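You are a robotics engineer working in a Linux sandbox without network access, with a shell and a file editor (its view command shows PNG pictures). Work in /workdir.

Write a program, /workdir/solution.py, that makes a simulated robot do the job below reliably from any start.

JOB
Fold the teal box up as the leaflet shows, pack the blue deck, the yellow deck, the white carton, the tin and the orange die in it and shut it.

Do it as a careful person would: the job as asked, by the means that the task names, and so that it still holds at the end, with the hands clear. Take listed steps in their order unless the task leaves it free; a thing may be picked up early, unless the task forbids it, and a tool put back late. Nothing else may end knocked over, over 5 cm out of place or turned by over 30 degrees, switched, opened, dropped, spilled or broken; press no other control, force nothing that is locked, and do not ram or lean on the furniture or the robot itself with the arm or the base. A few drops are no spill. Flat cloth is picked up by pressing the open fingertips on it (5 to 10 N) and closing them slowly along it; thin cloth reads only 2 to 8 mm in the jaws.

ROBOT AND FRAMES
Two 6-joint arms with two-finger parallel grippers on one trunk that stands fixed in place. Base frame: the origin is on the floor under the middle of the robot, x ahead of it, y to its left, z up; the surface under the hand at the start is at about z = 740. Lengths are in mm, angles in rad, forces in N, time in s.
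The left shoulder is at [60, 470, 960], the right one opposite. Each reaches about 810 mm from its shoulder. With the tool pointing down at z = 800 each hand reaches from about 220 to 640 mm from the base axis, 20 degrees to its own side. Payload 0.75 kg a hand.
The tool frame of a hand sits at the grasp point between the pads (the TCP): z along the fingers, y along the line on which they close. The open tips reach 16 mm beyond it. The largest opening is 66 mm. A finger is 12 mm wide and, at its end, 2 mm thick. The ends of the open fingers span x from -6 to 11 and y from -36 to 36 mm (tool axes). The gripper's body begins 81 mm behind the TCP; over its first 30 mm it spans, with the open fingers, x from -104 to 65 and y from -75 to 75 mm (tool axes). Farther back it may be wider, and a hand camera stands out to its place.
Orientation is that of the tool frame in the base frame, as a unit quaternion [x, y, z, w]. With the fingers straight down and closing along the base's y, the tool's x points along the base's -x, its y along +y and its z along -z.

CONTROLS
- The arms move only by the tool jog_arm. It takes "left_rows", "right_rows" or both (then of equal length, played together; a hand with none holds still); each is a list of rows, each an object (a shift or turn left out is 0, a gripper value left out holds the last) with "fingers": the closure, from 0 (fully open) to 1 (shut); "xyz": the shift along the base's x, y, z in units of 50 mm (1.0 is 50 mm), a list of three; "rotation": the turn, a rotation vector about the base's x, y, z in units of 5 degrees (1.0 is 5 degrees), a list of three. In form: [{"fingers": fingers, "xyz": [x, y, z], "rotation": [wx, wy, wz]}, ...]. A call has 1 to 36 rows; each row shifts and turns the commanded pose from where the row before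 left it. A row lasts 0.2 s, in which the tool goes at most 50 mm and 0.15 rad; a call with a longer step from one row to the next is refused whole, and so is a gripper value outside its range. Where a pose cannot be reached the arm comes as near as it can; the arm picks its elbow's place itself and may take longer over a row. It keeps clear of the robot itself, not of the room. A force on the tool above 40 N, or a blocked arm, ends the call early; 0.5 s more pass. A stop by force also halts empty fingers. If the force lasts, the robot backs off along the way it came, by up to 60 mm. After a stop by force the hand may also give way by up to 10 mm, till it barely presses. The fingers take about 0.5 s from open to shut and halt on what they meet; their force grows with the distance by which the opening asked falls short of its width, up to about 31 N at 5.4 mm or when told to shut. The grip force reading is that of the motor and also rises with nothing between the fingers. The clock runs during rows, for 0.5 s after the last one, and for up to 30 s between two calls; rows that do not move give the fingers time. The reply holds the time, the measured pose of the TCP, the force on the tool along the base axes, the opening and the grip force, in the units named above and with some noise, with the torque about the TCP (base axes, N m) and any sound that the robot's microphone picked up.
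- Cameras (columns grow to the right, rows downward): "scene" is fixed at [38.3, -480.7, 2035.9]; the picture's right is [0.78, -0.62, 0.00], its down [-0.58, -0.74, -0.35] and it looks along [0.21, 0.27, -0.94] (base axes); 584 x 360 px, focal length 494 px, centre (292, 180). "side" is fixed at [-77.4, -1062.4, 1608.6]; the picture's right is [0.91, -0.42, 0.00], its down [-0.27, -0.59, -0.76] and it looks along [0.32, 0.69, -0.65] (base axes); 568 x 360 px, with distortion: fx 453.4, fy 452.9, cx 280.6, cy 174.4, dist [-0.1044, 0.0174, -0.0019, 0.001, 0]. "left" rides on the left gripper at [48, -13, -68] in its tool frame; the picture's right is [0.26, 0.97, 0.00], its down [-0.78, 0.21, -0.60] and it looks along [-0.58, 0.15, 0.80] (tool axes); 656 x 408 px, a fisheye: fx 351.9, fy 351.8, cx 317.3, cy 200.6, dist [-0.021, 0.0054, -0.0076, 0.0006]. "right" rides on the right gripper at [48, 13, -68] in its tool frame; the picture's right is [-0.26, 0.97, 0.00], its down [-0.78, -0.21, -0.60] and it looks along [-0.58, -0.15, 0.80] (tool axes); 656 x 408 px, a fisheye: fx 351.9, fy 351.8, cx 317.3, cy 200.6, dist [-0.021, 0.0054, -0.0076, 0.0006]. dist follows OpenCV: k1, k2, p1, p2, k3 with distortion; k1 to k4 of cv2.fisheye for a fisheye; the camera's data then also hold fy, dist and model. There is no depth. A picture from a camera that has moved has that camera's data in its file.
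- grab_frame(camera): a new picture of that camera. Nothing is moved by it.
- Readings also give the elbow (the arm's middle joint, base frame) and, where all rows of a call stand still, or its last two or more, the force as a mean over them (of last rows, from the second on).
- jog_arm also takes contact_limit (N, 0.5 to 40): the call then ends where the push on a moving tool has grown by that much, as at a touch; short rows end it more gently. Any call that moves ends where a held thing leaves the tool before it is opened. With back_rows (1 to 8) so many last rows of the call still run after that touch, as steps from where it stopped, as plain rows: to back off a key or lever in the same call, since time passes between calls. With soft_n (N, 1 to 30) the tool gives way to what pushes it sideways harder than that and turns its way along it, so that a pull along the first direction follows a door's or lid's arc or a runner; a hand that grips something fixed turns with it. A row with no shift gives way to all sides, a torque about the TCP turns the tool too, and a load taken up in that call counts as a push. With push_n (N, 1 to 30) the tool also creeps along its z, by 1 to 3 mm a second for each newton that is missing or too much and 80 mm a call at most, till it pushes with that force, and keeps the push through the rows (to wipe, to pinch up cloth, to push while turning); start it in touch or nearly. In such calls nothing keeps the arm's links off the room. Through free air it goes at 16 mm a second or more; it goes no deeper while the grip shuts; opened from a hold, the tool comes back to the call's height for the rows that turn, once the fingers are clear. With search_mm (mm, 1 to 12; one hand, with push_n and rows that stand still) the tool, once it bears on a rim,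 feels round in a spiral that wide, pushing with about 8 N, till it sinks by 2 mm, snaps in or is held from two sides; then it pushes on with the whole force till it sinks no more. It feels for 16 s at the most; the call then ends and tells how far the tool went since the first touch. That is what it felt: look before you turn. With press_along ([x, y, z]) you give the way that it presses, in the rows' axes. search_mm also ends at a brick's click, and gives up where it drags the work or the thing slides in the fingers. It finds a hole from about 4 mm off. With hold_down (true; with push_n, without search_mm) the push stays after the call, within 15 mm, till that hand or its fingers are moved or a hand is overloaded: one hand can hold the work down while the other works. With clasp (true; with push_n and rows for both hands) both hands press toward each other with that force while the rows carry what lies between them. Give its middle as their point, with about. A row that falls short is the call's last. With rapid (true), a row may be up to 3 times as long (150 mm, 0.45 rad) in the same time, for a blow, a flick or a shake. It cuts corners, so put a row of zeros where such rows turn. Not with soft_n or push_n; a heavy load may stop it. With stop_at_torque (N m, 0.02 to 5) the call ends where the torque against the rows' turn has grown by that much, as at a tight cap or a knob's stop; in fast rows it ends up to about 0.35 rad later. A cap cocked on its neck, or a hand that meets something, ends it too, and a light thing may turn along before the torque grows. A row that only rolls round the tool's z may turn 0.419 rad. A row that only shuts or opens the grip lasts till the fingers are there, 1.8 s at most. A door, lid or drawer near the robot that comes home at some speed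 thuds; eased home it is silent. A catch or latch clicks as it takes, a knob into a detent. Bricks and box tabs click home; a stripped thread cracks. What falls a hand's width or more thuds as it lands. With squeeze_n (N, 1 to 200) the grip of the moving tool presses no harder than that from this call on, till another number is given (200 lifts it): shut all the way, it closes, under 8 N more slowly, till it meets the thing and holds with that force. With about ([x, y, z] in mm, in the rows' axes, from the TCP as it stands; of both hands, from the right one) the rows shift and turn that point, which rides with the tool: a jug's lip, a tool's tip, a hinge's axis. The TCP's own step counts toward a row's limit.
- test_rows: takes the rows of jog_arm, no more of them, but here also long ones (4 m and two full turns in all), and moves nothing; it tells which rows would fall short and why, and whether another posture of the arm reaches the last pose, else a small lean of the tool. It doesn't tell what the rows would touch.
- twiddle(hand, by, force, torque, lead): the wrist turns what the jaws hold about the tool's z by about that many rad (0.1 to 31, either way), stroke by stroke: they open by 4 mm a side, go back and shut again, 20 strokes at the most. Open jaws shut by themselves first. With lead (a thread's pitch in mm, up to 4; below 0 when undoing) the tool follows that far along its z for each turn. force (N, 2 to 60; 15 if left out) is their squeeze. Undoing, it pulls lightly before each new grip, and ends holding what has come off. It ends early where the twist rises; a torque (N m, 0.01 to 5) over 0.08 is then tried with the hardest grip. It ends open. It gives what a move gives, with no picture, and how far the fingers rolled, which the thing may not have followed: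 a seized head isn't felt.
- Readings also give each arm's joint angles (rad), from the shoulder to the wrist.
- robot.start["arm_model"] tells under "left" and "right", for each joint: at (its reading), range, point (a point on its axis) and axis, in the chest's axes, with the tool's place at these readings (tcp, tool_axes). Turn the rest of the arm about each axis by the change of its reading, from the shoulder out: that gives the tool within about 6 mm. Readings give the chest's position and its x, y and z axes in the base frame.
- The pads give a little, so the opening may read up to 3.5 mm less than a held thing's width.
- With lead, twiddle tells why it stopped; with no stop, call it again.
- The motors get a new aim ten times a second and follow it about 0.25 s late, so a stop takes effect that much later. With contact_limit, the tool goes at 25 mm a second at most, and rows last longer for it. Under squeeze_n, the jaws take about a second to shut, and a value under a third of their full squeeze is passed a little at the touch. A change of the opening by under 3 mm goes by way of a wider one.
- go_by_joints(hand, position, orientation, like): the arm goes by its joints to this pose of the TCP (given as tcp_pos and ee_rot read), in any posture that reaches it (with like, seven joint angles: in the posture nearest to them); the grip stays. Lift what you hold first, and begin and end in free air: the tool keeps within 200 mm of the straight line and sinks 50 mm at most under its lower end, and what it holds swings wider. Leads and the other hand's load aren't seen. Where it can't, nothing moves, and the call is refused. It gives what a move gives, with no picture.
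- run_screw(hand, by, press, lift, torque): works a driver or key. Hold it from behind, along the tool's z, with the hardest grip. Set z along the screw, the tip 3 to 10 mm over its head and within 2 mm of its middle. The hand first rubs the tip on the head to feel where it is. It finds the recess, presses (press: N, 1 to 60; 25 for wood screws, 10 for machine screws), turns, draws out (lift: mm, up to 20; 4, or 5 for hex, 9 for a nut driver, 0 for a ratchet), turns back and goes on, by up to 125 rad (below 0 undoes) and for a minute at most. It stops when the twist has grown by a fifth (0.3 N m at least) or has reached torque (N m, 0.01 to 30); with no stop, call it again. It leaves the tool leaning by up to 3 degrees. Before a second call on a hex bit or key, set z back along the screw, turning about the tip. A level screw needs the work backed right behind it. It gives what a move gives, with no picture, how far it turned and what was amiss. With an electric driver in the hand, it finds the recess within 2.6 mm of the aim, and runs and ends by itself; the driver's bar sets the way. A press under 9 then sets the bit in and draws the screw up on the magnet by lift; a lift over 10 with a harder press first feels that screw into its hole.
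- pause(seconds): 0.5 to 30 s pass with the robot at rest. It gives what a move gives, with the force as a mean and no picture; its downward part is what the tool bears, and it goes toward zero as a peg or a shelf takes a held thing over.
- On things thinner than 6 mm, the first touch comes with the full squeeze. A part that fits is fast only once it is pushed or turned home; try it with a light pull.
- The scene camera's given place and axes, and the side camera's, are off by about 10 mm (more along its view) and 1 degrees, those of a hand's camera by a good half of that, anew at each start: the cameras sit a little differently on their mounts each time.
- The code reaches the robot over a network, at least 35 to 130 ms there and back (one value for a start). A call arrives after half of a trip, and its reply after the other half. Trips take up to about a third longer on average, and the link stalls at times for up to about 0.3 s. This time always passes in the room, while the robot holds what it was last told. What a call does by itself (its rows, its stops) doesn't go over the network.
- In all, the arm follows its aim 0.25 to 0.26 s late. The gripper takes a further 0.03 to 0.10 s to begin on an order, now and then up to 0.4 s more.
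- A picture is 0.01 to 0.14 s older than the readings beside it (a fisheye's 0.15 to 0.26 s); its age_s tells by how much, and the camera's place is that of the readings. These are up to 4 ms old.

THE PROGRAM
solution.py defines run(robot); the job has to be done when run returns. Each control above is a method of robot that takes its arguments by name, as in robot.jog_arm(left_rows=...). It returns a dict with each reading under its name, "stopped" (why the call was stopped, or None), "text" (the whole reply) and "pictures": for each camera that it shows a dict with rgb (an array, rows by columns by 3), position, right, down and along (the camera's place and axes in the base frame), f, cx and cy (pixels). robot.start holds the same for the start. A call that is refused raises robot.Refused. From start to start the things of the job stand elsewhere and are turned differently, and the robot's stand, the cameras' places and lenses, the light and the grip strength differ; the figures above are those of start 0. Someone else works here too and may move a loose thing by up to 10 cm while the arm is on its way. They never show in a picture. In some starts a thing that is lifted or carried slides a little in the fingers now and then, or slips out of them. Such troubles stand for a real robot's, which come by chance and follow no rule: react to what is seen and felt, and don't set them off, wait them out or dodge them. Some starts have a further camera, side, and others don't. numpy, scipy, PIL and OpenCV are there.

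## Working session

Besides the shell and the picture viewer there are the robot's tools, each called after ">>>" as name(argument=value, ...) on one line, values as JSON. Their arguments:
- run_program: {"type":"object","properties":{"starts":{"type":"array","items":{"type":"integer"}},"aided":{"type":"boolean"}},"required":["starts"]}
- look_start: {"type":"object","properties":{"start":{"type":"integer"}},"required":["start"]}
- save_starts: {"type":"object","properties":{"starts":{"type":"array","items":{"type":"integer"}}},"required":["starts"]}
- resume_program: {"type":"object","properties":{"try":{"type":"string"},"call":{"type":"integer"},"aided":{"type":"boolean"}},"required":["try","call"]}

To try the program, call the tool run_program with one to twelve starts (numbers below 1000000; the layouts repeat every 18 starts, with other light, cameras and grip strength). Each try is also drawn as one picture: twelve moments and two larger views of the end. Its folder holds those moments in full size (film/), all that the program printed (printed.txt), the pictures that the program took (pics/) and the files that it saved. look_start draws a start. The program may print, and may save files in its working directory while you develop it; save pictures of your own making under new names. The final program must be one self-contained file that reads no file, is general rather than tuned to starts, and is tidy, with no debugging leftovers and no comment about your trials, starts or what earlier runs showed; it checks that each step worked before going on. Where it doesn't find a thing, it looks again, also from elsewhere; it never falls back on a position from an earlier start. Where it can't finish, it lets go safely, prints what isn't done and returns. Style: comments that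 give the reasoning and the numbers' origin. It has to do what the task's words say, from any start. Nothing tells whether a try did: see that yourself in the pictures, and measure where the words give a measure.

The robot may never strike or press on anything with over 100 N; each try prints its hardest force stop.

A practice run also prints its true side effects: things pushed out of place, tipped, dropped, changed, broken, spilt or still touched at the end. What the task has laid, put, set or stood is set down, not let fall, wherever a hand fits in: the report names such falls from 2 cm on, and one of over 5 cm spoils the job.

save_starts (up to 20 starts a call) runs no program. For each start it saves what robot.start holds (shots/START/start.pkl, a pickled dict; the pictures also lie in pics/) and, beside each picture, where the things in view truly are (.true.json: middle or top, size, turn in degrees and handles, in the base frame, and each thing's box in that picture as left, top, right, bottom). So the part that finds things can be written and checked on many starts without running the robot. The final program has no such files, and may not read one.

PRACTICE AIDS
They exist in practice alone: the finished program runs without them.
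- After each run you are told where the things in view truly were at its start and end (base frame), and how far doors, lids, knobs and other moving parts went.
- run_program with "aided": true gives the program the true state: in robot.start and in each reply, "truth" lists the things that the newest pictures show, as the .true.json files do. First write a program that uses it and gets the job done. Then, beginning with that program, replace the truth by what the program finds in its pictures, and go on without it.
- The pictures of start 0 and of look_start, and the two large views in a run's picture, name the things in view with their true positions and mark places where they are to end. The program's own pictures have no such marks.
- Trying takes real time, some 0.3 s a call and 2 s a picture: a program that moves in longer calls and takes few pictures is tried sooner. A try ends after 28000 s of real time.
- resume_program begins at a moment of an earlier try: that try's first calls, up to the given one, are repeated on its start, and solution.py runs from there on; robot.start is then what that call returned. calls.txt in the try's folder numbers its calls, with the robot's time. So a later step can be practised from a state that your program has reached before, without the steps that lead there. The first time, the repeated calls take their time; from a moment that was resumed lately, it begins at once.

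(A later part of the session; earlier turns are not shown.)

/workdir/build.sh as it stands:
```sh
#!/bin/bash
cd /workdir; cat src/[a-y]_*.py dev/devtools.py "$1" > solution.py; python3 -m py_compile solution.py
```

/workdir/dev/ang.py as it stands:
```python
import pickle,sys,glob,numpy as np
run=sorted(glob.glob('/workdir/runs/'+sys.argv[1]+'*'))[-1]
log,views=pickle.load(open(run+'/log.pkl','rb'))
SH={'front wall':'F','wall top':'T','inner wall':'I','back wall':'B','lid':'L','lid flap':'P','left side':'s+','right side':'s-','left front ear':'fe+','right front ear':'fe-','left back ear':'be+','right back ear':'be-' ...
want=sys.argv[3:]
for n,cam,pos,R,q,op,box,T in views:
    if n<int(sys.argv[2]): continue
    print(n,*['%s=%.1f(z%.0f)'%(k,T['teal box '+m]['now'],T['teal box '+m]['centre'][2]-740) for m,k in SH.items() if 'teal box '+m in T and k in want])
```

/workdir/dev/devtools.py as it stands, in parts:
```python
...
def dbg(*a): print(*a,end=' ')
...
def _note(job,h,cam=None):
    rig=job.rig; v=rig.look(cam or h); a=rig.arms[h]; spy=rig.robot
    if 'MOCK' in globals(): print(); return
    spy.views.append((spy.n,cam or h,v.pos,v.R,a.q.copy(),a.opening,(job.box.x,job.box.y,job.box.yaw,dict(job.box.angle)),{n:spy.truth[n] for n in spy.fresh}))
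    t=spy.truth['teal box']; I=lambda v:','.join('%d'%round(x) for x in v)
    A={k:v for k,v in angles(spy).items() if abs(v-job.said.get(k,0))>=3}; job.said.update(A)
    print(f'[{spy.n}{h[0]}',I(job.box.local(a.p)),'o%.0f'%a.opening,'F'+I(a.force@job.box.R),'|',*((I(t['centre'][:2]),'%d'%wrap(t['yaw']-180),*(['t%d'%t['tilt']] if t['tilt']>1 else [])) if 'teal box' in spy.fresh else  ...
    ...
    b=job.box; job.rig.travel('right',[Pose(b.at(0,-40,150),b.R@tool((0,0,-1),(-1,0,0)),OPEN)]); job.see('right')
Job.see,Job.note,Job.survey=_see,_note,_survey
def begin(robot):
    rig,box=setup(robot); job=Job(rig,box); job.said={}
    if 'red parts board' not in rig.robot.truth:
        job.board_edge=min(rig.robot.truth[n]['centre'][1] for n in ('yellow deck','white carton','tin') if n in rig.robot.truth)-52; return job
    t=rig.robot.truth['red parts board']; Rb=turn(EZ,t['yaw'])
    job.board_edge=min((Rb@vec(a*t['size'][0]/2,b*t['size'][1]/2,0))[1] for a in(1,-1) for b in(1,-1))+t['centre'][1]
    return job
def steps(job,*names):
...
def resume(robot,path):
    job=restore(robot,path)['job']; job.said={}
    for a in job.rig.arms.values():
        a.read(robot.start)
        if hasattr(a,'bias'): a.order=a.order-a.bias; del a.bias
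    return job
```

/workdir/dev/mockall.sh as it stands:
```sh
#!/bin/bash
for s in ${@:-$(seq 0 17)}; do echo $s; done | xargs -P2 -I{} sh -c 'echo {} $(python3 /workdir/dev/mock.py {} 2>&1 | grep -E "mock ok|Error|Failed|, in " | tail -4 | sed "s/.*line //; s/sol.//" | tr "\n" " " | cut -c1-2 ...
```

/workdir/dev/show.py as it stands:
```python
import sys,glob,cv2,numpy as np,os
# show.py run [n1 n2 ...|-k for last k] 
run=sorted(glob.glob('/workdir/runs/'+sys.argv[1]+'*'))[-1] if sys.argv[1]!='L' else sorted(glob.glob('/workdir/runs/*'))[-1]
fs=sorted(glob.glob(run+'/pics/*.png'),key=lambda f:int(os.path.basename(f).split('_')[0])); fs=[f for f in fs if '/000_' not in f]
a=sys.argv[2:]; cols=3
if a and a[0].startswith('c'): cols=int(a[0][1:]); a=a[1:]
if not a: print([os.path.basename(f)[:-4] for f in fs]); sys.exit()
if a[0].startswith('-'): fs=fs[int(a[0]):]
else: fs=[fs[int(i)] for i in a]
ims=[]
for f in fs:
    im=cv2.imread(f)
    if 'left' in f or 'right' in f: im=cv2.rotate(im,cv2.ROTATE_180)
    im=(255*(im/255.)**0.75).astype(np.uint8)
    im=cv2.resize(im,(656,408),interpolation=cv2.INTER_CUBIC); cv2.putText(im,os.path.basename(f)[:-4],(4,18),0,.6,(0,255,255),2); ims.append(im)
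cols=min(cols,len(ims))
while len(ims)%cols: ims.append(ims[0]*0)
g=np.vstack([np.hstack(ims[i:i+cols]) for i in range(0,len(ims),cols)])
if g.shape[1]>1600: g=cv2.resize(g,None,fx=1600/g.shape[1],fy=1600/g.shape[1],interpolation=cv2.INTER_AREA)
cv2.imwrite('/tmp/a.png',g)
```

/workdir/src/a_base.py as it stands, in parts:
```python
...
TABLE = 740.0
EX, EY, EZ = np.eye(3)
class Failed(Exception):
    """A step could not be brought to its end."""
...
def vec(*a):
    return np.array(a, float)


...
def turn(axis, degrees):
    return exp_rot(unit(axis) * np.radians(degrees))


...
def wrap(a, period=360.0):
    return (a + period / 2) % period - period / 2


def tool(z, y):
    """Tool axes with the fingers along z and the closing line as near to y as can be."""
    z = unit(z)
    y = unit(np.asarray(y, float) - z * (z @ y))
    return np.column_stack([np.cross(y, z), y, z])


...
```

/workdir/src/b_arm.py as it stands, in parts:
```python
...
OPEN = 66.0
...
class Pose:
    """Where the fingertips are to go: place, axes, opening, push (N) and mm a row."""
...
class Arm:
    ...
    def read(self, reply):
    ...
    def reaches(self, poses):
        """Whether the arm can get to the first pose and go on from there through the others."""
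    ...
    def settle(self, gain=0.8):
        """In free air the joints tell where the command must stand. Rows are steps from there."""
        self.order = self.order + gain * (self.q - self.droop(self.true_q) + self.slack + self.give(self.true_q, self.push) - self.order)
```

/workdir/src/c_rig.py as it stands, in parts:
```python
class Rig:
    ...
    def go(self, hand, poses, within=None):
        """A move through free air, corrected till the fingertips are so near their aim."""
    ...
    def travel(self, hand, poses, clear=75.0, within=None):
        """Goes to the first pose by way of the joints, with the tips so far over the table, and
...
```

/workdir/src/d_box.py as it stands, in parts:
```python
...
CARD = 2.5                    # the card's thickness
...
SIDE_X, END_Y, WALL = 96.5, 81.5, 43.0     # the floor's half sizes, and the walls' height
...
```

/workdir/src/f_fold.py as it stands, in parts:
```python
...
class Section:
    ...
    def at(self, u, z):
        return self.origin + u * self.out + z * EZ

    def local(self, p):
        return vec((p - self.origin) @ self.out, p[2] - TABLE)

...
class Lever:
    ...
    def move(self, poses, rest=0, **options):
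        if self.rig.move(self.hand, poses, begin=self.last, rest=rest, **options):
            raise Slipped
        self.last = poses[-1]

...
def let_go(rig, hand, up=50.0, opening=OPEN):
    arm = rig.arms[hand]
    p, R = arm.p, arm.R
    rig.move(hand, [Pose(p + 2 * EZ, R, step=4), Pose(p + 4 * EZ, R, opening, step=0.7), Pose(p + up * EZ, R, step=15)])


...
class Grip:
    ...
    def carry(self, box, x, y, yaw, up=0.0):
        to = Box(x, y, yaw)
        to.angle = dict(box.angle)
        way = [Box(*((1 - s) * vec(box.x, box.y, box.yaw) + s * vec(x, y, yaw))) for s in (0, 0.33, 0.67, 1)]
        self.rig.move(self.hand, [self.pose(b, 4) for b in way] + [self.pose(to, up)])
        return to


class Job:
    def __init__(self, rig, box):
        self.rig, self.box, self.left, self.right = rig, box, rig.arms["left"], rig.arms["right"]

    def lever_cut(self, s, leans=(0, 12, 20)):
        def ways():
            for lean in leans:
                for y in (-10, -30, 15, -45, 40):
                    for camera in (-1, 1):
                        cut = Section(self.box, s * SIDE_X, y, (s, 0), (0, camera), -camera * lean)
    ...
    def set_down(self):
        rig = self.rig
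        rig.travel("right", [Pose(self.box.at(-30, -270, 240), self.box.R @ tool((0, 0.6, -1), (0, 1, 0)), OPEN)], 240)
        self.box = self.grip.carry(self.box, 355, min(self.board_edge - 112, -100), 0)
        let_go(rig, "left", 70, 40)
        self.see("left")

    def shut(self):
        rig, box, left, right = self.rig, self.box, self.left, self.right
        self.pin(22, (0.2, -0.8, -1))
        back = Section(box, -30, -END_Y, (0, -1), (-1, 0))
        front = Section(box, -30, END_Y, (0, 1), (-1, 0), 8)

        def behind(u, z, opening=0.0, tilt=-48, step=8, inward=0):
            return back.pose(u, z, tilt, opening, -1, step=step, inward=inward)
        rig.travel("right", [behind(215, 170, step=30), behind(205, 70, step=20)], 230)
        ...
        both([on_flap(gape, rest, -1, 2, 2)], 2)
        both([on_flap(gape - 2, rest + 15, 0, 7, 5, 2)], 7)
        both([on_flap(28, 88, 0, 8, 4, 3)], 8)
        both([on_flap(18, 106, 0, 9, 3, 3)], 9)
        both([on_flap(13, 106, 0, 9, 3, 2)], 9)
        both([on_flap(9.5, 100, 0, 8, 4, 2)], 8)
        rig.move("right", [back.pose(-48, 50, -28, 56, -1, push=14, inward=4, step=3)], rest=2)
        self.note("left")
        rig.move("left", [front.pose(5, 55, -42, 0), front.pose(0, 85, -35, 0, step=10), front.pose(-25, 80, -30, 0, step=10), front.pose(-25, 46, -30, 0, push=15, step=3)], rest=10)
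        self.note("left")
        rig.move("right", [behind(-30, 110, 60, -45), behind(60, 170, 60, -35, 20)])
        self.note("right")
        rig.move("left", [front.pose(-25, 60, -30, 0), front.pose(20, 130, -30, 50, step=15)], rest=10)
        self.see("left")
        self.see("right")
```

View /tmp/a.png

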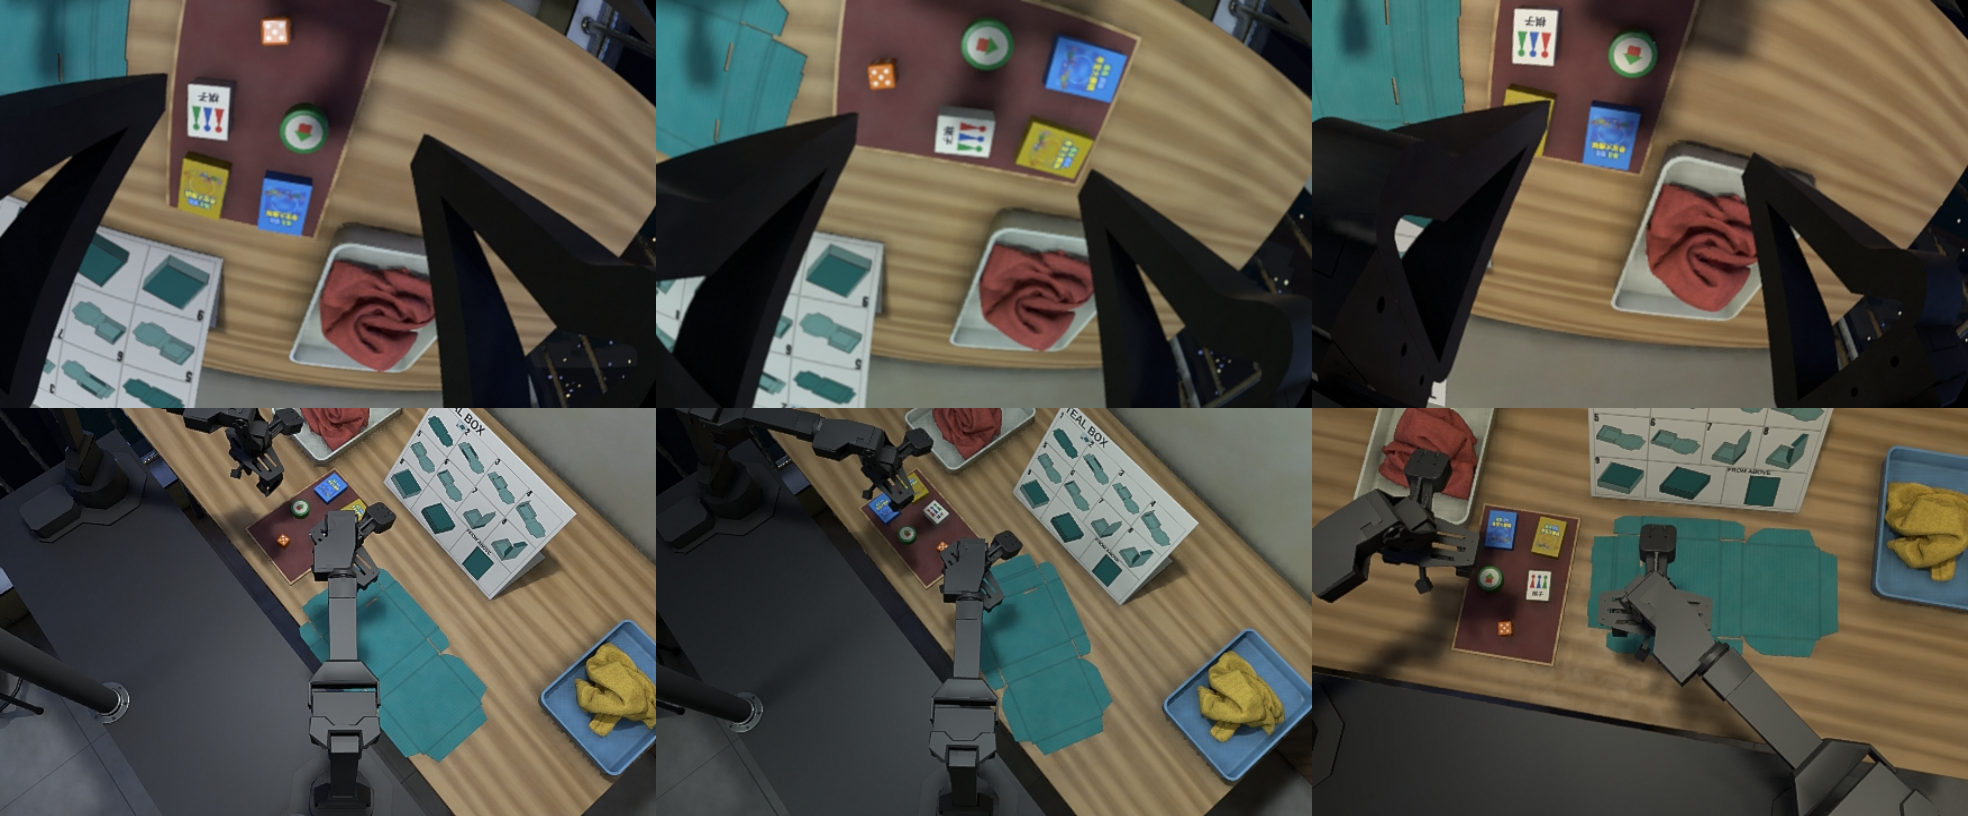

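```bash
cd /workdir; cp src/f_fold.py dev/f_fold_v4.py; python3 - <<'E'
s=open('src/f_fold.py').read()
s=s.replace('''        self.box = self.grip.carry(self.box, 355, min(self.board_edge - 112, -100), 0)
        let_go(rig, "left", 70, 40)
        self.see("left")
''','''        self.box = self.grip.carry(self.box, 350, min(self.board_edge - 102, -60), 0)
        let_go(rig, "left", 70, 40)
        self.see("left")

    def transfer(self, thing):
        """A hand and its poses for taking a thing to its slot. The hand leans about the line on
        which it closes, and only as far as its reach asks for."""
        box, (x, y), height = self.box, thing.slot, thing.size[2]

        def ways():
            for lean in (0, 12, 20, 26, 31):
                for hand, side in (("left", 1), ("right", -1)):
                    R = tool((0, 0, -1), (side, 0, 0)) @ turn(EY, -lean)
                    held = vec(0, side * thing.size[1] / 4, height - 13) + 6 * R[:, 2] * [1, 1, 0]

                    def pose(place, yaw, opening=None, step=20.0, push=0):
                        return Pose(place + turn(EZ, yaw) @ held, turn(EZ, yaw) @ R, opening, -push * EZ, step)
                    for yaw in sorted(thing.yaws(), key=lambda a: abs(wrap(a - box.yaw - 25 * side))):
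                        over = vec(*thing.foot[:2], TABLE + WALL + 12)
                        yield hand, [pose(over + 15 * EZ, yaw, OPEN), pose(thing.foot, yaw, OPEN, 10),
                                     pose(over, yaw, step=12), pose(box.at(x, y + thing.slide, WALL + 12), box.yaw),
                                     pose(box.at(x, y + thing.slide, CARD + 3), box.yaw, step=8),
                                     pose(box.at(x, y, CARD + 2), box.yaw, step=4), pose(box.at(x, y, CARD), box.yaw, step=2, push=3)]
        for hand, way in ways():
            if self.rig.arms[hand].reaches(way):
                return hand, way
        raise Failed(f"no hand can take the {thing.name} to the box")

    def stow(self, thing):
        rig = self.rig
        hand, way = self.transfer(thing)
        arm = rig.arms[hand]
        rig.travel(hand, way[:1], 80)
        self.find(thing, hand)
        hand, way = self.transfer(thing)
        dbg(hand, round(np.degrees(np.arccos(-way[0].R[2, 2]))))
        rig.go(hand, [Pose(way[1].p + 45 * EZ, way[1].R, OPEN), Pose(way[1].p + 25 * EZ, way[1].R, OPEN, step=10)], within=2)
        rig.move(hand, way[1:2])
        rig.move(hand, [Pose(way[1].p, way[1].R, 0)], rest=3, squeeze_n=200)
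        self.note(hand)
        rig.move(hand, way[2:4], loaded=True)
        arm.settle()
        self.note(hand)
        rig.move(hand, way[4:], loaded=True, rest=2)
        self.note(hand)
        end, wide = way[-1], min(thing.size[0] + 7, OPEN)
        rig.move(hand, [Pose(end.p, end.R, wide, step=2)] * 3 + [Pose(end.p + 30 * EZ, end.R, step=10), Pose(end.p + 75 * EZ, end.R, OPEN)])
        self.see(hand)
        self.find(thing, hand)

    def pack(self):
        for thing in self.things:
            self.stow(thing)
''')
s=s.replace('''class Job:
    def __init__''','''class Thing:
    """One of the things to pack. It is gripped across its size[0]."""

    def __init__(self, name, size, slot, slide, period):
        self.name, self.size, self.slot, self.slide, self.period = name, vec(*size), slot, slide, period
        self.foot, self.yaw = None, 0.0

    def yaws(self):
        return self.yaw + np.arange(0, 360, self.period)


class Job:
    def __init__''')
s=s.replace('''rig.arms["left"], rig.arms["right"]

''','''rig.arms["left"], rig.arms["right"]
        self.things = things()

''',1)
s=s.replace('''class Job:
''','''def things():
    return [Thing("blue deck", (53, 73, 19), (36, -36), 14, 180), Thing("yellow deck", (53, 73, 19), (-36, -36), 14, 180),
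            Thing("white carton", (42, 56, 26), (47, 31), 6, 180), Thing("tin", (47, 47, 24), (-45, 29), 8, 30),
            Thing("orange die", (25, 25, 25), (2, 26), 6, 90)]


class Job:
''')
open('src/f_fold.py','w').write(s)
s=open('dev/devtools.py').read()
s=s.replace('''Job.see,Job.note''','''def _truth_thing(job,thing):
    t=job.rig.robot.truth[thing.name]; thing.foot=vec(*t['centre'][:2],t['foot_top_z'][0]); thing.yaw=t['yaw']; return t
def _find(job,thing,h):
    if job.rig.robot.log[-1][1]!='grab_frame': _note(job,h)
    t=_truth_thing(job,thing); print('<%s'%thing.name,job.box.local(thing.foot).round(),round(wrap(thing.yaw-job.box.yaw)),t['tilt'],thing.name in job.rig.robot.fresh,end='> ')
Job.find=_find
Job.see,Job.note''')
s=s.replace('''job=Job(rig,box); job.said={}
''','''job=Job(rig,box); job.said={}
    for t in job.things: _truth_thing(job,t)
''')
s=s.replace('''['job']; job.said={}
''','''['job']; job.said={}
    if not hasattr(job,'things'):
        job.things=things()
        for t in job.things: _truth_thing(job,t)
''')
open('dev/devtools.py','w').write(s)
E
cat > exp/e19.py <<'E'

ALL=('side_walls','ears','front','roll_over','back_ears','raise_lid','wings','flap','set_down','pack','shut')
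def run(robot):
    steps(begin(robot),*ALL)
E
./build.sh exp/e19.py; time dev/mockall.sh
```

```text
0 mock ok
1 mock ok
2 mock ok
3 mock ok
4 388, in move 260, in plan raise Failed(f"the {self.name} arm can't reach {to.p.round()}") Failed: the right arm can't reach [ 386. -113. 749.]
5 388, in move 260, in plan raise Failed(f"the {self.name} arm can't reach {to.p.round()}") Failed: the left arm can't reach [ 340. -197. 768.]
6 mock ok
7 mock ok
8 912, in side_wall 827, in first raise Failed(f"the {arm.name} hand can't reach its work") Failed: the right hand can't reach its work
9 mock ok
10 mock ok
11 mock ok
12 mock ok
13 mock ok
14 mock ok
15 mock ok
16 mock ok
17 mock ok
real	1m23.371s
user	2m38.602s
sys	0m1.378s
```

```bash
cd /workdir; sed -i 's/front.pose(-25, 46, -30, 0, push=15, step=3)\], rest=10)/front.pose(-25, 46, -30, 0, push=5, step=3)], rest=4)/' src/f_fold.py; cat > exp/e20.py <<'E'

def run(robot):
    job=resume(robot,'059_start2/ck_set_down.pkl')
    for a in job.rig.arms.values(): a.settle(1.0)
    steps(job,'pack','shut')
E
./build.sh exp/e20.py
```

```text
(no output)
```

>>> resume_program(try="059_start2", call=289, aided=true)

```text
start 2: the program ran to its end; ended at 736 s after 0 calls; force stops 0; side effects: none; picture: runs/061_start2/film.png
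truly, at the start (base frame, mm): teal box middle [419.0, -180.0, 741.0], turned 177.0 degrees; blue deck middle [484.0, 151.0, 758.0], turned -87.0 degrees; teal box inside top [418.0, -182.0, 743.0], turned 177.0 degrees; yellow deck middle [483.0, 55.0, 758.0], turned -94.0 degrees; white carton middle [383.0, 56.0, 762.0], turned -85.0 degrees; tin middle [384.0, 152.0, 761.0], turned -90.0 degrees; orange die middle [293.0, 104.0, 761.0], turned -76.0 degrees; red parts board middle [388.0, 104.0, 744.0], turned -90.0 degrees; teal box right side middle [301.0, -174.0, 741.0], turned to 0.0 degrees (shut 90.0, open 0.0); teal box inner wall middle [427.0, -28.0, 741.0], turned to 0.0 degrees (shut 90.0, open 0.0); teal box right front ear middle [306.0, -69.0, 741.0], turned to -0.0 degrees (shut 90.0, open 0.0); teal box wall top middle [425.0, -52.0, 741.0], turned to -0.0 degrees (shut 90.0, open 0.0); teal box front wall middle [424.0, -77.0, 741.0], turned to -0.0 degrees (shut 90.0, open 0.0); teal box right back ear middle [295.0, -276.0, 741.0], turned to 0.0 degrees (shut 90.0, open 0.0); teal box back wall middle [413.0, -283.0, 741.0], turned to -0.0 degrees (shut 90.0, open 0.0); teal box left side middle [537.0, -187.0, 741.0], turned to 0.0 degrees (shut 90.0, open 0.0)
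truly, at the end (base frame, mm): teal box middle [349.0, -111.0, 741.0], turned 179.0 degrees; blue deck middle [484.0, 155.0, 758.0], turned -87.0 degrees; teal box inside top [349.0, -113.0, 743.0], turned 179.0 degrees; yellow deck middle [484.0, 59.0, 758.0], turned -94.0 degrees; white carton middle [384.0, 58.0, 762.0], turned -85.0 degrees; tin middle [384.0, 154.0, 761.0], turned -90.0 degrees; orange die middle [294.0, 106.0, 761.0], turned -76.0 degrees; teal box wall top middle [350.0, -33.0, 785.0], turned to 82.8 degrees (shut 90.0, open 0.0); teal box right front ear middle [280.0, -32.0, 764.0], turned to 89.5 degrees (shut 90.0, open 0.0); teal box inner wall middle [350.0, -37.0, 764.0], turned to 96.2 degrees (shut 90.0, open 0.0); teal box front wall middle [350.0, -29.0, 763.0], turned to 89.4 degrees (shut 90.0, open 0.0); teal box right side middle [252.0, -110.0, 763.0], turned to 88.8 degrees (shut 90.0, open 0.0); teal box lid flap middle [347.0, -340.0, 882.0], turned to 58.1 degrees (shut 90.0, open 0.0); teal box right back ear middle [276.0, -188.0, 763.0], turned to 91.3 degrees (shut 90.0, open 0.0); teal box left side middle [445.0, -112.0, 763.0], turned to 91.5 degrees (shut 90.0, open 0.0); red parts board middle [389.0, 106.0, 744.0], turned -90.0 degrees
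truly, parts that move: teal box right side turns from 90 (shut) to 0 (open) degrees: 0 at the start, 0 to 88.8 on the way, 88.8 at the end; teal box inner wall turns from 90 (shut) to 0 (open) degrees: 0 at the start, 0 to 96.2 on the way, 96.2 at the end; teal box right front ear turns from 90 (shut) to 0 (open) degrees: -0 at the start, -0 to 89.5 on the way, 89.5 at the end; teal box wall top turns from 90 (shut) to 0 (open) degrees: -0 at the start, -0 to 82.8 on the way, 82.8 at the end; teal box front wall turns from 90 (shut) to 0 (open) degrees: -0 at the start, -0 to 89.4 on the way, 89.4 at the end; teal box right back ear turns from 90 (shut) to 0 (open) degrees: 0 at the start, 0 to 91.3 on the way, 91.3 at the end; teal box back wall turns from 90 (shut) to 0 (open) degrees: -0 at the start, -0 to -0 on the way, -0 at the end; teal box left side turns from 90 (shut) to 0 (open) degrees: 0 at the start, 0 to 91.5 on the way, 91.5 at the end
FAILED no hand can take the blue deck to the box
```

```bash
cd /workdir; python3 - <<'E'
s=open('src/f_fold.py').read()
a=s.index('    def transfer(self, thing):'); b=s.index('    def shut(self):')
s=s[:a]+'''    def transfer(self, thing):
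        """A hand and its poses for taking a thing to its slot, or else to the front half of the
        box, which both hands reach. It leans about the line on which it closes."""
        box, (x, y), height = self.box, thing.slot, thing.size[2]
        inside = np.all(np.abs(box.local(thing.foot)[:2]) < (SIDE_X, END_Y))
        for y, slide in ((y, thing.slide), (22, 0)):
            for lean in (0, 12, 20, 26, 31):
                for hand, side in (("left", 1), ("right", -1)):
                    R = tool((0, 0, -1), (side, 0, 0)) @ turn(EY, -lean)
                    held = vec(0, side * min(lean, thing.size[1] - 25) / 3, height - 13) + 6 * R[:, 2] * [1, 1, 0]

                    def pose(place, yaw, opening=None, step=20.0, push=0):
                        return Pose(place + turn(EZ, yaw) @ held, turn(EZ, yaw) @ R, opening, -push * EZ, step)
                    for yaw in sorted(thing.yaws(), key=lambda a: abs(wrap(a - box.yaw - 25 * side))):
                        over, wide = vec(*thing.foot[:2], TABLE + WALL + 12), min(thing.size[0] + 22, OPEN)
                        way = [pose(over + 15 * EZ, yaw, OPEN), pose(thing.foot, yaw, wide, 10),
                               pose(over, yaw, step=12), pose(box.at(x, y + slide, WALL + 12), box.yaw),
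                               pose(box.at(x, y + slide, CARD + 3), box.yaw, step=8),
                               pose(box.at(x, y, CARD + 2), box.yaw, step=4), pose(box.at(x, y, CARD), box.yaw, step=2, push=3)]
                        if self.rig.arms[hand].reaches(way):
                            return hand, way
        raise Failed(f"no hand can take the {thing.name} to the box")

    def stow(self, thing):
        rig = self.rig
        hand, way = self.transfer(thing)
        arm = rig.arms[hand]
        self.make_room(hand)
        rig.travel(hand, way[:1], 80 if hand == "left" else 200)
        self.find(thing, hand)
        other, way = self.transfer(thing)
        if other != hand:
            return
        dbg(hand, round(np.degrees(np.arccos(-way[0].R[2, 2]))))
        rig.go(hand, [Pose(way[1].p + up * EZ, way[1].R, way[1].opening, step=step) for up, step in ((50, 30), (30, 10))], within=2)
        rig.move(hand, way[1:2])
        rig.move(hand, [Pose(way[1].p, way[1].R, 0)], rest=3, squeeze_n=200)
        self.note(hand)
        rig.move(hand, way[2:4], loaded=True)
        arm.settle()
        rig.move(hand, way[4:], loaded=True, rest=2)
        self.note(hand)
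        end, wide = way[-1], min(thing.size[0] + 7, OPEN)
        rig.move(hand, [Pose(end.p, end.R, wide, step=2)] * 3 + [Pose(end.p + 30 * EZ, end.R, step=10), Pose(end.p + 75 * EZ, end.R, OPEN)])
        self.see(hand)
        self.find(thing, hand)

    def make_room(self, hand):
        """Takes the other hand away from over the box."""
        other, s = ("right", -1) if hand == "left" else ("left", 1)
        if s * self.box.local(self.rig.arms[other].p)[1] < 200:
            self.rig.travel(other, [Pose(self.box.at(-20, s * 250, 200), self.box.R @ tool((0, -0.5 * s, -1), (0, 1, 0)), OPEN)], 200)

    def pack(self):
        for thing in self.things:
            for _ in range(3):
                if np.abs(self.box.local(thing.foot)[:2] - thing.slot).max() < 10:
                    break
                self.stow(thing)
        self.make_room("left")

'''+s[b:]
s=s.replace('''        inside = np.all(np.abs(box.local(thing.foot)[:2]) < (SIDE_X, END_Y))
''','')
open('src/f_fold.py','w').write(s)
E
./build.sh exp/e20.py
```

```text
(no output)
```

>>> resume_program(try="059_start2", call=289, aided=true)

```text
start 2: the program ran to its end; ended at 946 s after 119 calls; force stops 0; side effects: none; picture: runs/062_start2/film.png
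truly, at the start (base frame, mm): teal box middle [419.0, -180.0, 741.0], turned 177.0 degrees; blue deck middle [484.0, 151.0, 758.0], turned -87.0 degrees; teal box inside top [418.0, -182.0, 743.0], turned 177.0 degrees; yellow deck middle [483.0, 55.0, 758.0], turned -94.0 degrees; white carton middle [383.0, 56.0, 762.0], turned -85.0 degrees; tin middle [384.0, 152.0, 761.0], turned -90.0 degrees; orange die middle [293.0, 104.0, 761.0], turned -76.0 degrees; red parts board middle [388.0, 104.0, 744.0], turned -90.0 degrees; teal box right side middle [301.0, -174.0, 741.0], turned to 0.0 degrees (shut 90.0, open 0.0); teal box inner wall middle [427.0, -28.0, 741.0], turned to 0.0 degrees (shut 90.0, open 0.0); teal box right front ear middle [306.0, -69.0, 741.0], turned to -0.0 degrees (shut 90.0, open 0.0); teal box wall top middle [425.0, -52.0, 741.0], turned to -0.0 degrees (shut 90.0, open 0.0); teal box front wall middle [424.0, -77.0, 741.0], turned to -0.0 degrees (shut 90.0, open 0.0); teal box right back ear middle [295.0, -276.0, 741.0], turned to 0.0 degrees (shut 90.0, open 0.0); teal box back wall middle [413.0, -283.0, 741.0], turned to -0.0 degrees (shut 90.0, open 0.0); teal box left side middle [537.0, -187.0, 741.0], turned to 0.0 degrees (shut 90.0, open 0.0)
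truly, at the end (base frame, mm): teal box middle [356.0, -128.0, 741.0], turned -177.0 degrees; teal box inside top [356.0, -130.0, 743.0], turned -177.0 degrees; yellow deck middle [323.0, -167.0, 752.0], turned -176.0 degrees; white carton middle [401.0, -96.0, 756.0], turned 3.0 degrees; tin middle [304.0, -100.0, 755.0], turned -116.0 degrees; orange die middle [353.0, -103.0, 755.0], turned -88.0 degrees; teal box lid flap middle [352.0, -59.0, 796.0], turned to 90.0 degrees (shut 90.0, open 0.0); teal box wall top middle [351.0, -50.0, 785.0], turned to 87.4 degrees (shut 90.0, open 0.0); teal box front wall middle [351.0, -47.0, 763.0], turned to 89.3 degrees (shut 90.0, open 0.0); teal box right front ear middle [282.0, -54.0, 763.0], turned to 89.5 degrees (shut 90.0, open 0.0); teal box inner wall middle [351.0, -54.0, 764.0], turned to 91.7 degrees (shut 90.0, open 0.0); teal box lid middle [356.0, -138.0, 799.0], turned to 83.2 degrees (shut 90.0, open 0.0); teal box right back ear middle [288.0, -211.0, 763.0], turned to 89.2 degrees (shut 90.0, open 0.0); teal box back wall middle [361.0, -211.0, 763.0], turned to 86.0 degrees (shut 90.0, open 0.0); teal box right lid wing middle [267.0, -137.0, 783.0], turned to 99.2 degrees (shut 90.0, open 0.0); teal box right side middle [259.0, -134.0, 763.0], turned to 88.9 degrees (shut 90.0, open 0.0)
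truly, parts that move: teal box right side turns from 90 (shut) to 0 (open) degrees: 0 at the start, 0 to 88.9 on the way, 88.9 at the end; teal box inner wall turns from 90 (shut) to 0 (open) degrees: 0 at the start, 0 to 96.2 on the way, 91.7 at the end; teal box right front ear turns from 90 (shut) to 0 (open) degrees: -0 at the start, -0 to 89.9 on the way, 89.5 at the end; teal box wall top turns from 90 (shut) to 0 (open) degrees: -0 at the start, -0 to 87.4 on the way, 87.4 at the end; teal box front wall turns from 90 (shut) to 0 (open) degrees: -0 at the start, -0 to 90.6 on the way, 89.3 at the end; teal box right back ear turns from 90 (shut) to 0 (open) degrees: 0 at the start, 0 to 92.3 on the way, 89.2 at the end; teal box back wall turns from 90 (shut) to 0 (open) degrees: -0 at the start, -0 to 90.8 on the way, 86 at the end; teal box left side turns from 90 (shut) to 0 (open) degrees: 0 at the start, 0 to 91.5 on the way, 91.4 at the end
6 F-1,1,0 | 349,-111 -1 I=96 T=83 F=89 w-=101 L=15 P=58 w+=91]
<blue deck [124. 269.   9.] -86 0 True> left 20 [299l 123,266,18 o52 F-1,0,4 | 349,-111 -1]
[302l 37,26,13 o52 F-3,5,7 | 349,-112 -1 s-=89 fe-=90 B=28 s+=92 be+=90]
[304l 38,26,80 o66 F0,1,-2 | 349,-112 -1]
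<blue deck [42. 20.  3.] 180 0 True> [307r 42,21,76 o66 F0,1,2 | 349,-112 -1 be-=91]
<blue deck [42. 20.  3.] 180 0 True> right 0 [311r 40,20,7 o52 F2,4,0 | 349,-112 -1]
[314r 34,-37,7 o52 F-1,0,7 | 349,-112 -1 fe+=90]
[316r 36,-36,85 o66 F0,0,-2 | 349,-112 -1]
<blue deck [ 34. -37.   3.] -179 0 True> [319l 122,171,75 o66 F-1,3,1 | 349,-112 -1]
<yellow deck [133. 172.   9.] -93 0 True> left 26 [324l 128,172,15 o52 F-4,4,1 | 349,-112 -1]
[327l -32,-30,11 o52 F-2,8,5 | 349,-113 0]
[329l -34,-29,79 o66 F1,0,-1 | 349,-113 0]
<yellow deck [-35. -38.   3.] -179 0 True> [332r 30,177,85 o66 F-3,-7,-1 | 349,-113 0]
<white carton [ 35. 171.   9.] -85 0 True> right 12 [340r 31,172,20 o40 F4,8,0 | 349,-113 0]
[343r 45,27,14 o40 F0,0,8 | 349,-113 0]
[345r 48,27,91 o66 F0,0,-2 | 349,-113 0]
<white carton [46. 28.  3.] 0 0 True> [348l 37,270,81 o66 F-2,3,1 | 349,-113 0]
<tin [ 35. 267.   9.] -90 0 True> left 12 [352l 32,270,19 o46 F-1,1,-1 | 349,-113 0]
[355l -46,34,13 o46 F-2,6,3 | 349,-113 0]
[357l -44,35,87 o66 F0,0,-2 | 349,-113 0]
(B27 L15)<tin [-48.  29.   3.] -119 0 True> [359l -52,218,80 o66 F2,-3,-1 | 349,-113 0]
<orange die [-55. 219.   9.] -76 0 True> left 12 [363l -55,218,21 o24 F1,-1,5 | 349,-113 0]
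[366l 2,25,14 o24 F-1,3,3 | 349,-113 0]
[368l 1,27,89 o66 F-1,1,-1 | 349,-113 0]
<orange die [-1. 24.  3.] -91 0 True> == pack 368
[374l -29,79,45 o0 F-2,5,25 | 349,-113 0]
[377r -29,-87,151 o0 F-3,-2,1 | 349,-113 0 B=68 L=27]
[378l -29,78,45 o0 F-1,4,23 | 349,-113 0]
[380l -29,78,45 o0 F0,4,24 | 349,-113 0 B=91 L=31]
[382l -29,78,45 o0 F0,3,23 | 349,-113 0 L=51]
[384l -32,127,91 o0 F1,-3,-2 | 349,-113 0]
[387l -30,66,140 o0 F-2,3,0 | 349,-113 0]
[389l -32,63,129 o0 F-2,4,2 | 349,-113 0]
[391l -32,65,117 o0 F0,0,3 | 348,-113 0 L=55 P=70]
[393l -32,67,93 o0 F0,2,3 | 349,-113 0 L=64 P=86]
[395l -32,67,66 o0 F-1,3,4 | 349,-114 0 B=85 L=78 P=97]
[397l -32,68,52 o0 F-1,3,2 | 349,-114 0 L=82]
[399l -32,69,42 o0 F0,3,4 | 350,-115 0]
[401l -28,71,41 o0 F0,4,6 | 353,-111 0 B=91 L=71]
[403l -26,70,40 o0 F-5,17,14 | 356,-111 1 I=92 T=87 B=86 L=89 P=101]
[405r -29,-166,156 o60 F-1,0,-3 | 355,-117 1]
[407l -32,102,127 o50 F2,-4,-1 | 356,-128 3 L=83 P=90]
[408r -44,-149,157 o60 F0,1,-2 | 356,-128 3]
== shut 408
```

```bash
cd /workdir; python3 dev/show.py L -9; python3 dev/ang.py 062 390 B L P w+ w- T I s+ s- be+ be-
```

```text
391 T=82.9(z45) I=96.1(z24) B=90.6(z23) L=55.4(z87) P=69.6(z120) s-=88.8(z23) be+=90.4(z22) be-=91.2(z23) w-=100.9(z76)
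393 T=82.9(z45) I=96.1(z24) B=89.2(z23) L=64.5(z78) P=86.3(z97) be-=91.2(z23) w-=100.9(z65)
395 T=82.9(z45) I=96.1(z24) B=85.2(z23) L=78.0(z67) P=97.1(z72) be-=89.1(z23) w-=100.8(z52)
397 T=82.9(z45) I=96.1(z24) B=85.9(z23) L=82.5(z60) P=98.7(z58) be-=89.2(z23) w-=100.3(z45)
399 T=82.9(z45) I=96.1(z24) B=86.1(z23) L=83.4(z58) P=97.6(z55) be-=89.2(z23) w-=100.3(z43)
401 T=84.2(z45) I=94.8(z24) B=90.8(z23) L=71.4(z68) P=98.2(z74) be-=92.3(z23) w-=100.3(z53)
403 T=87.1(z45) I=91.9(z24) B=86.5(z23) L=88.8(z51) P=101.1(z40) be-=89.2(z23) w-=99.2(z35)
405 T=87.4(z45) I=91.7(z24) L=88.5(z51) P=99.9(z40) s-=88.9(z23) w+=89.8(z35) w-=99.2(z35)
407 T=87.4(z45) I=91.7(z24) B=86.0(z23) L=83.2(z59) P=90.0(z56) be-=89.2(z23) w-=99.2(z43)
408 T=87.4(z45) I=91.7(z24) B=86.0(z23) L=83.2(z59) P=90.0(z56) be-=89.2(z23) w-=99.2(z43)
```

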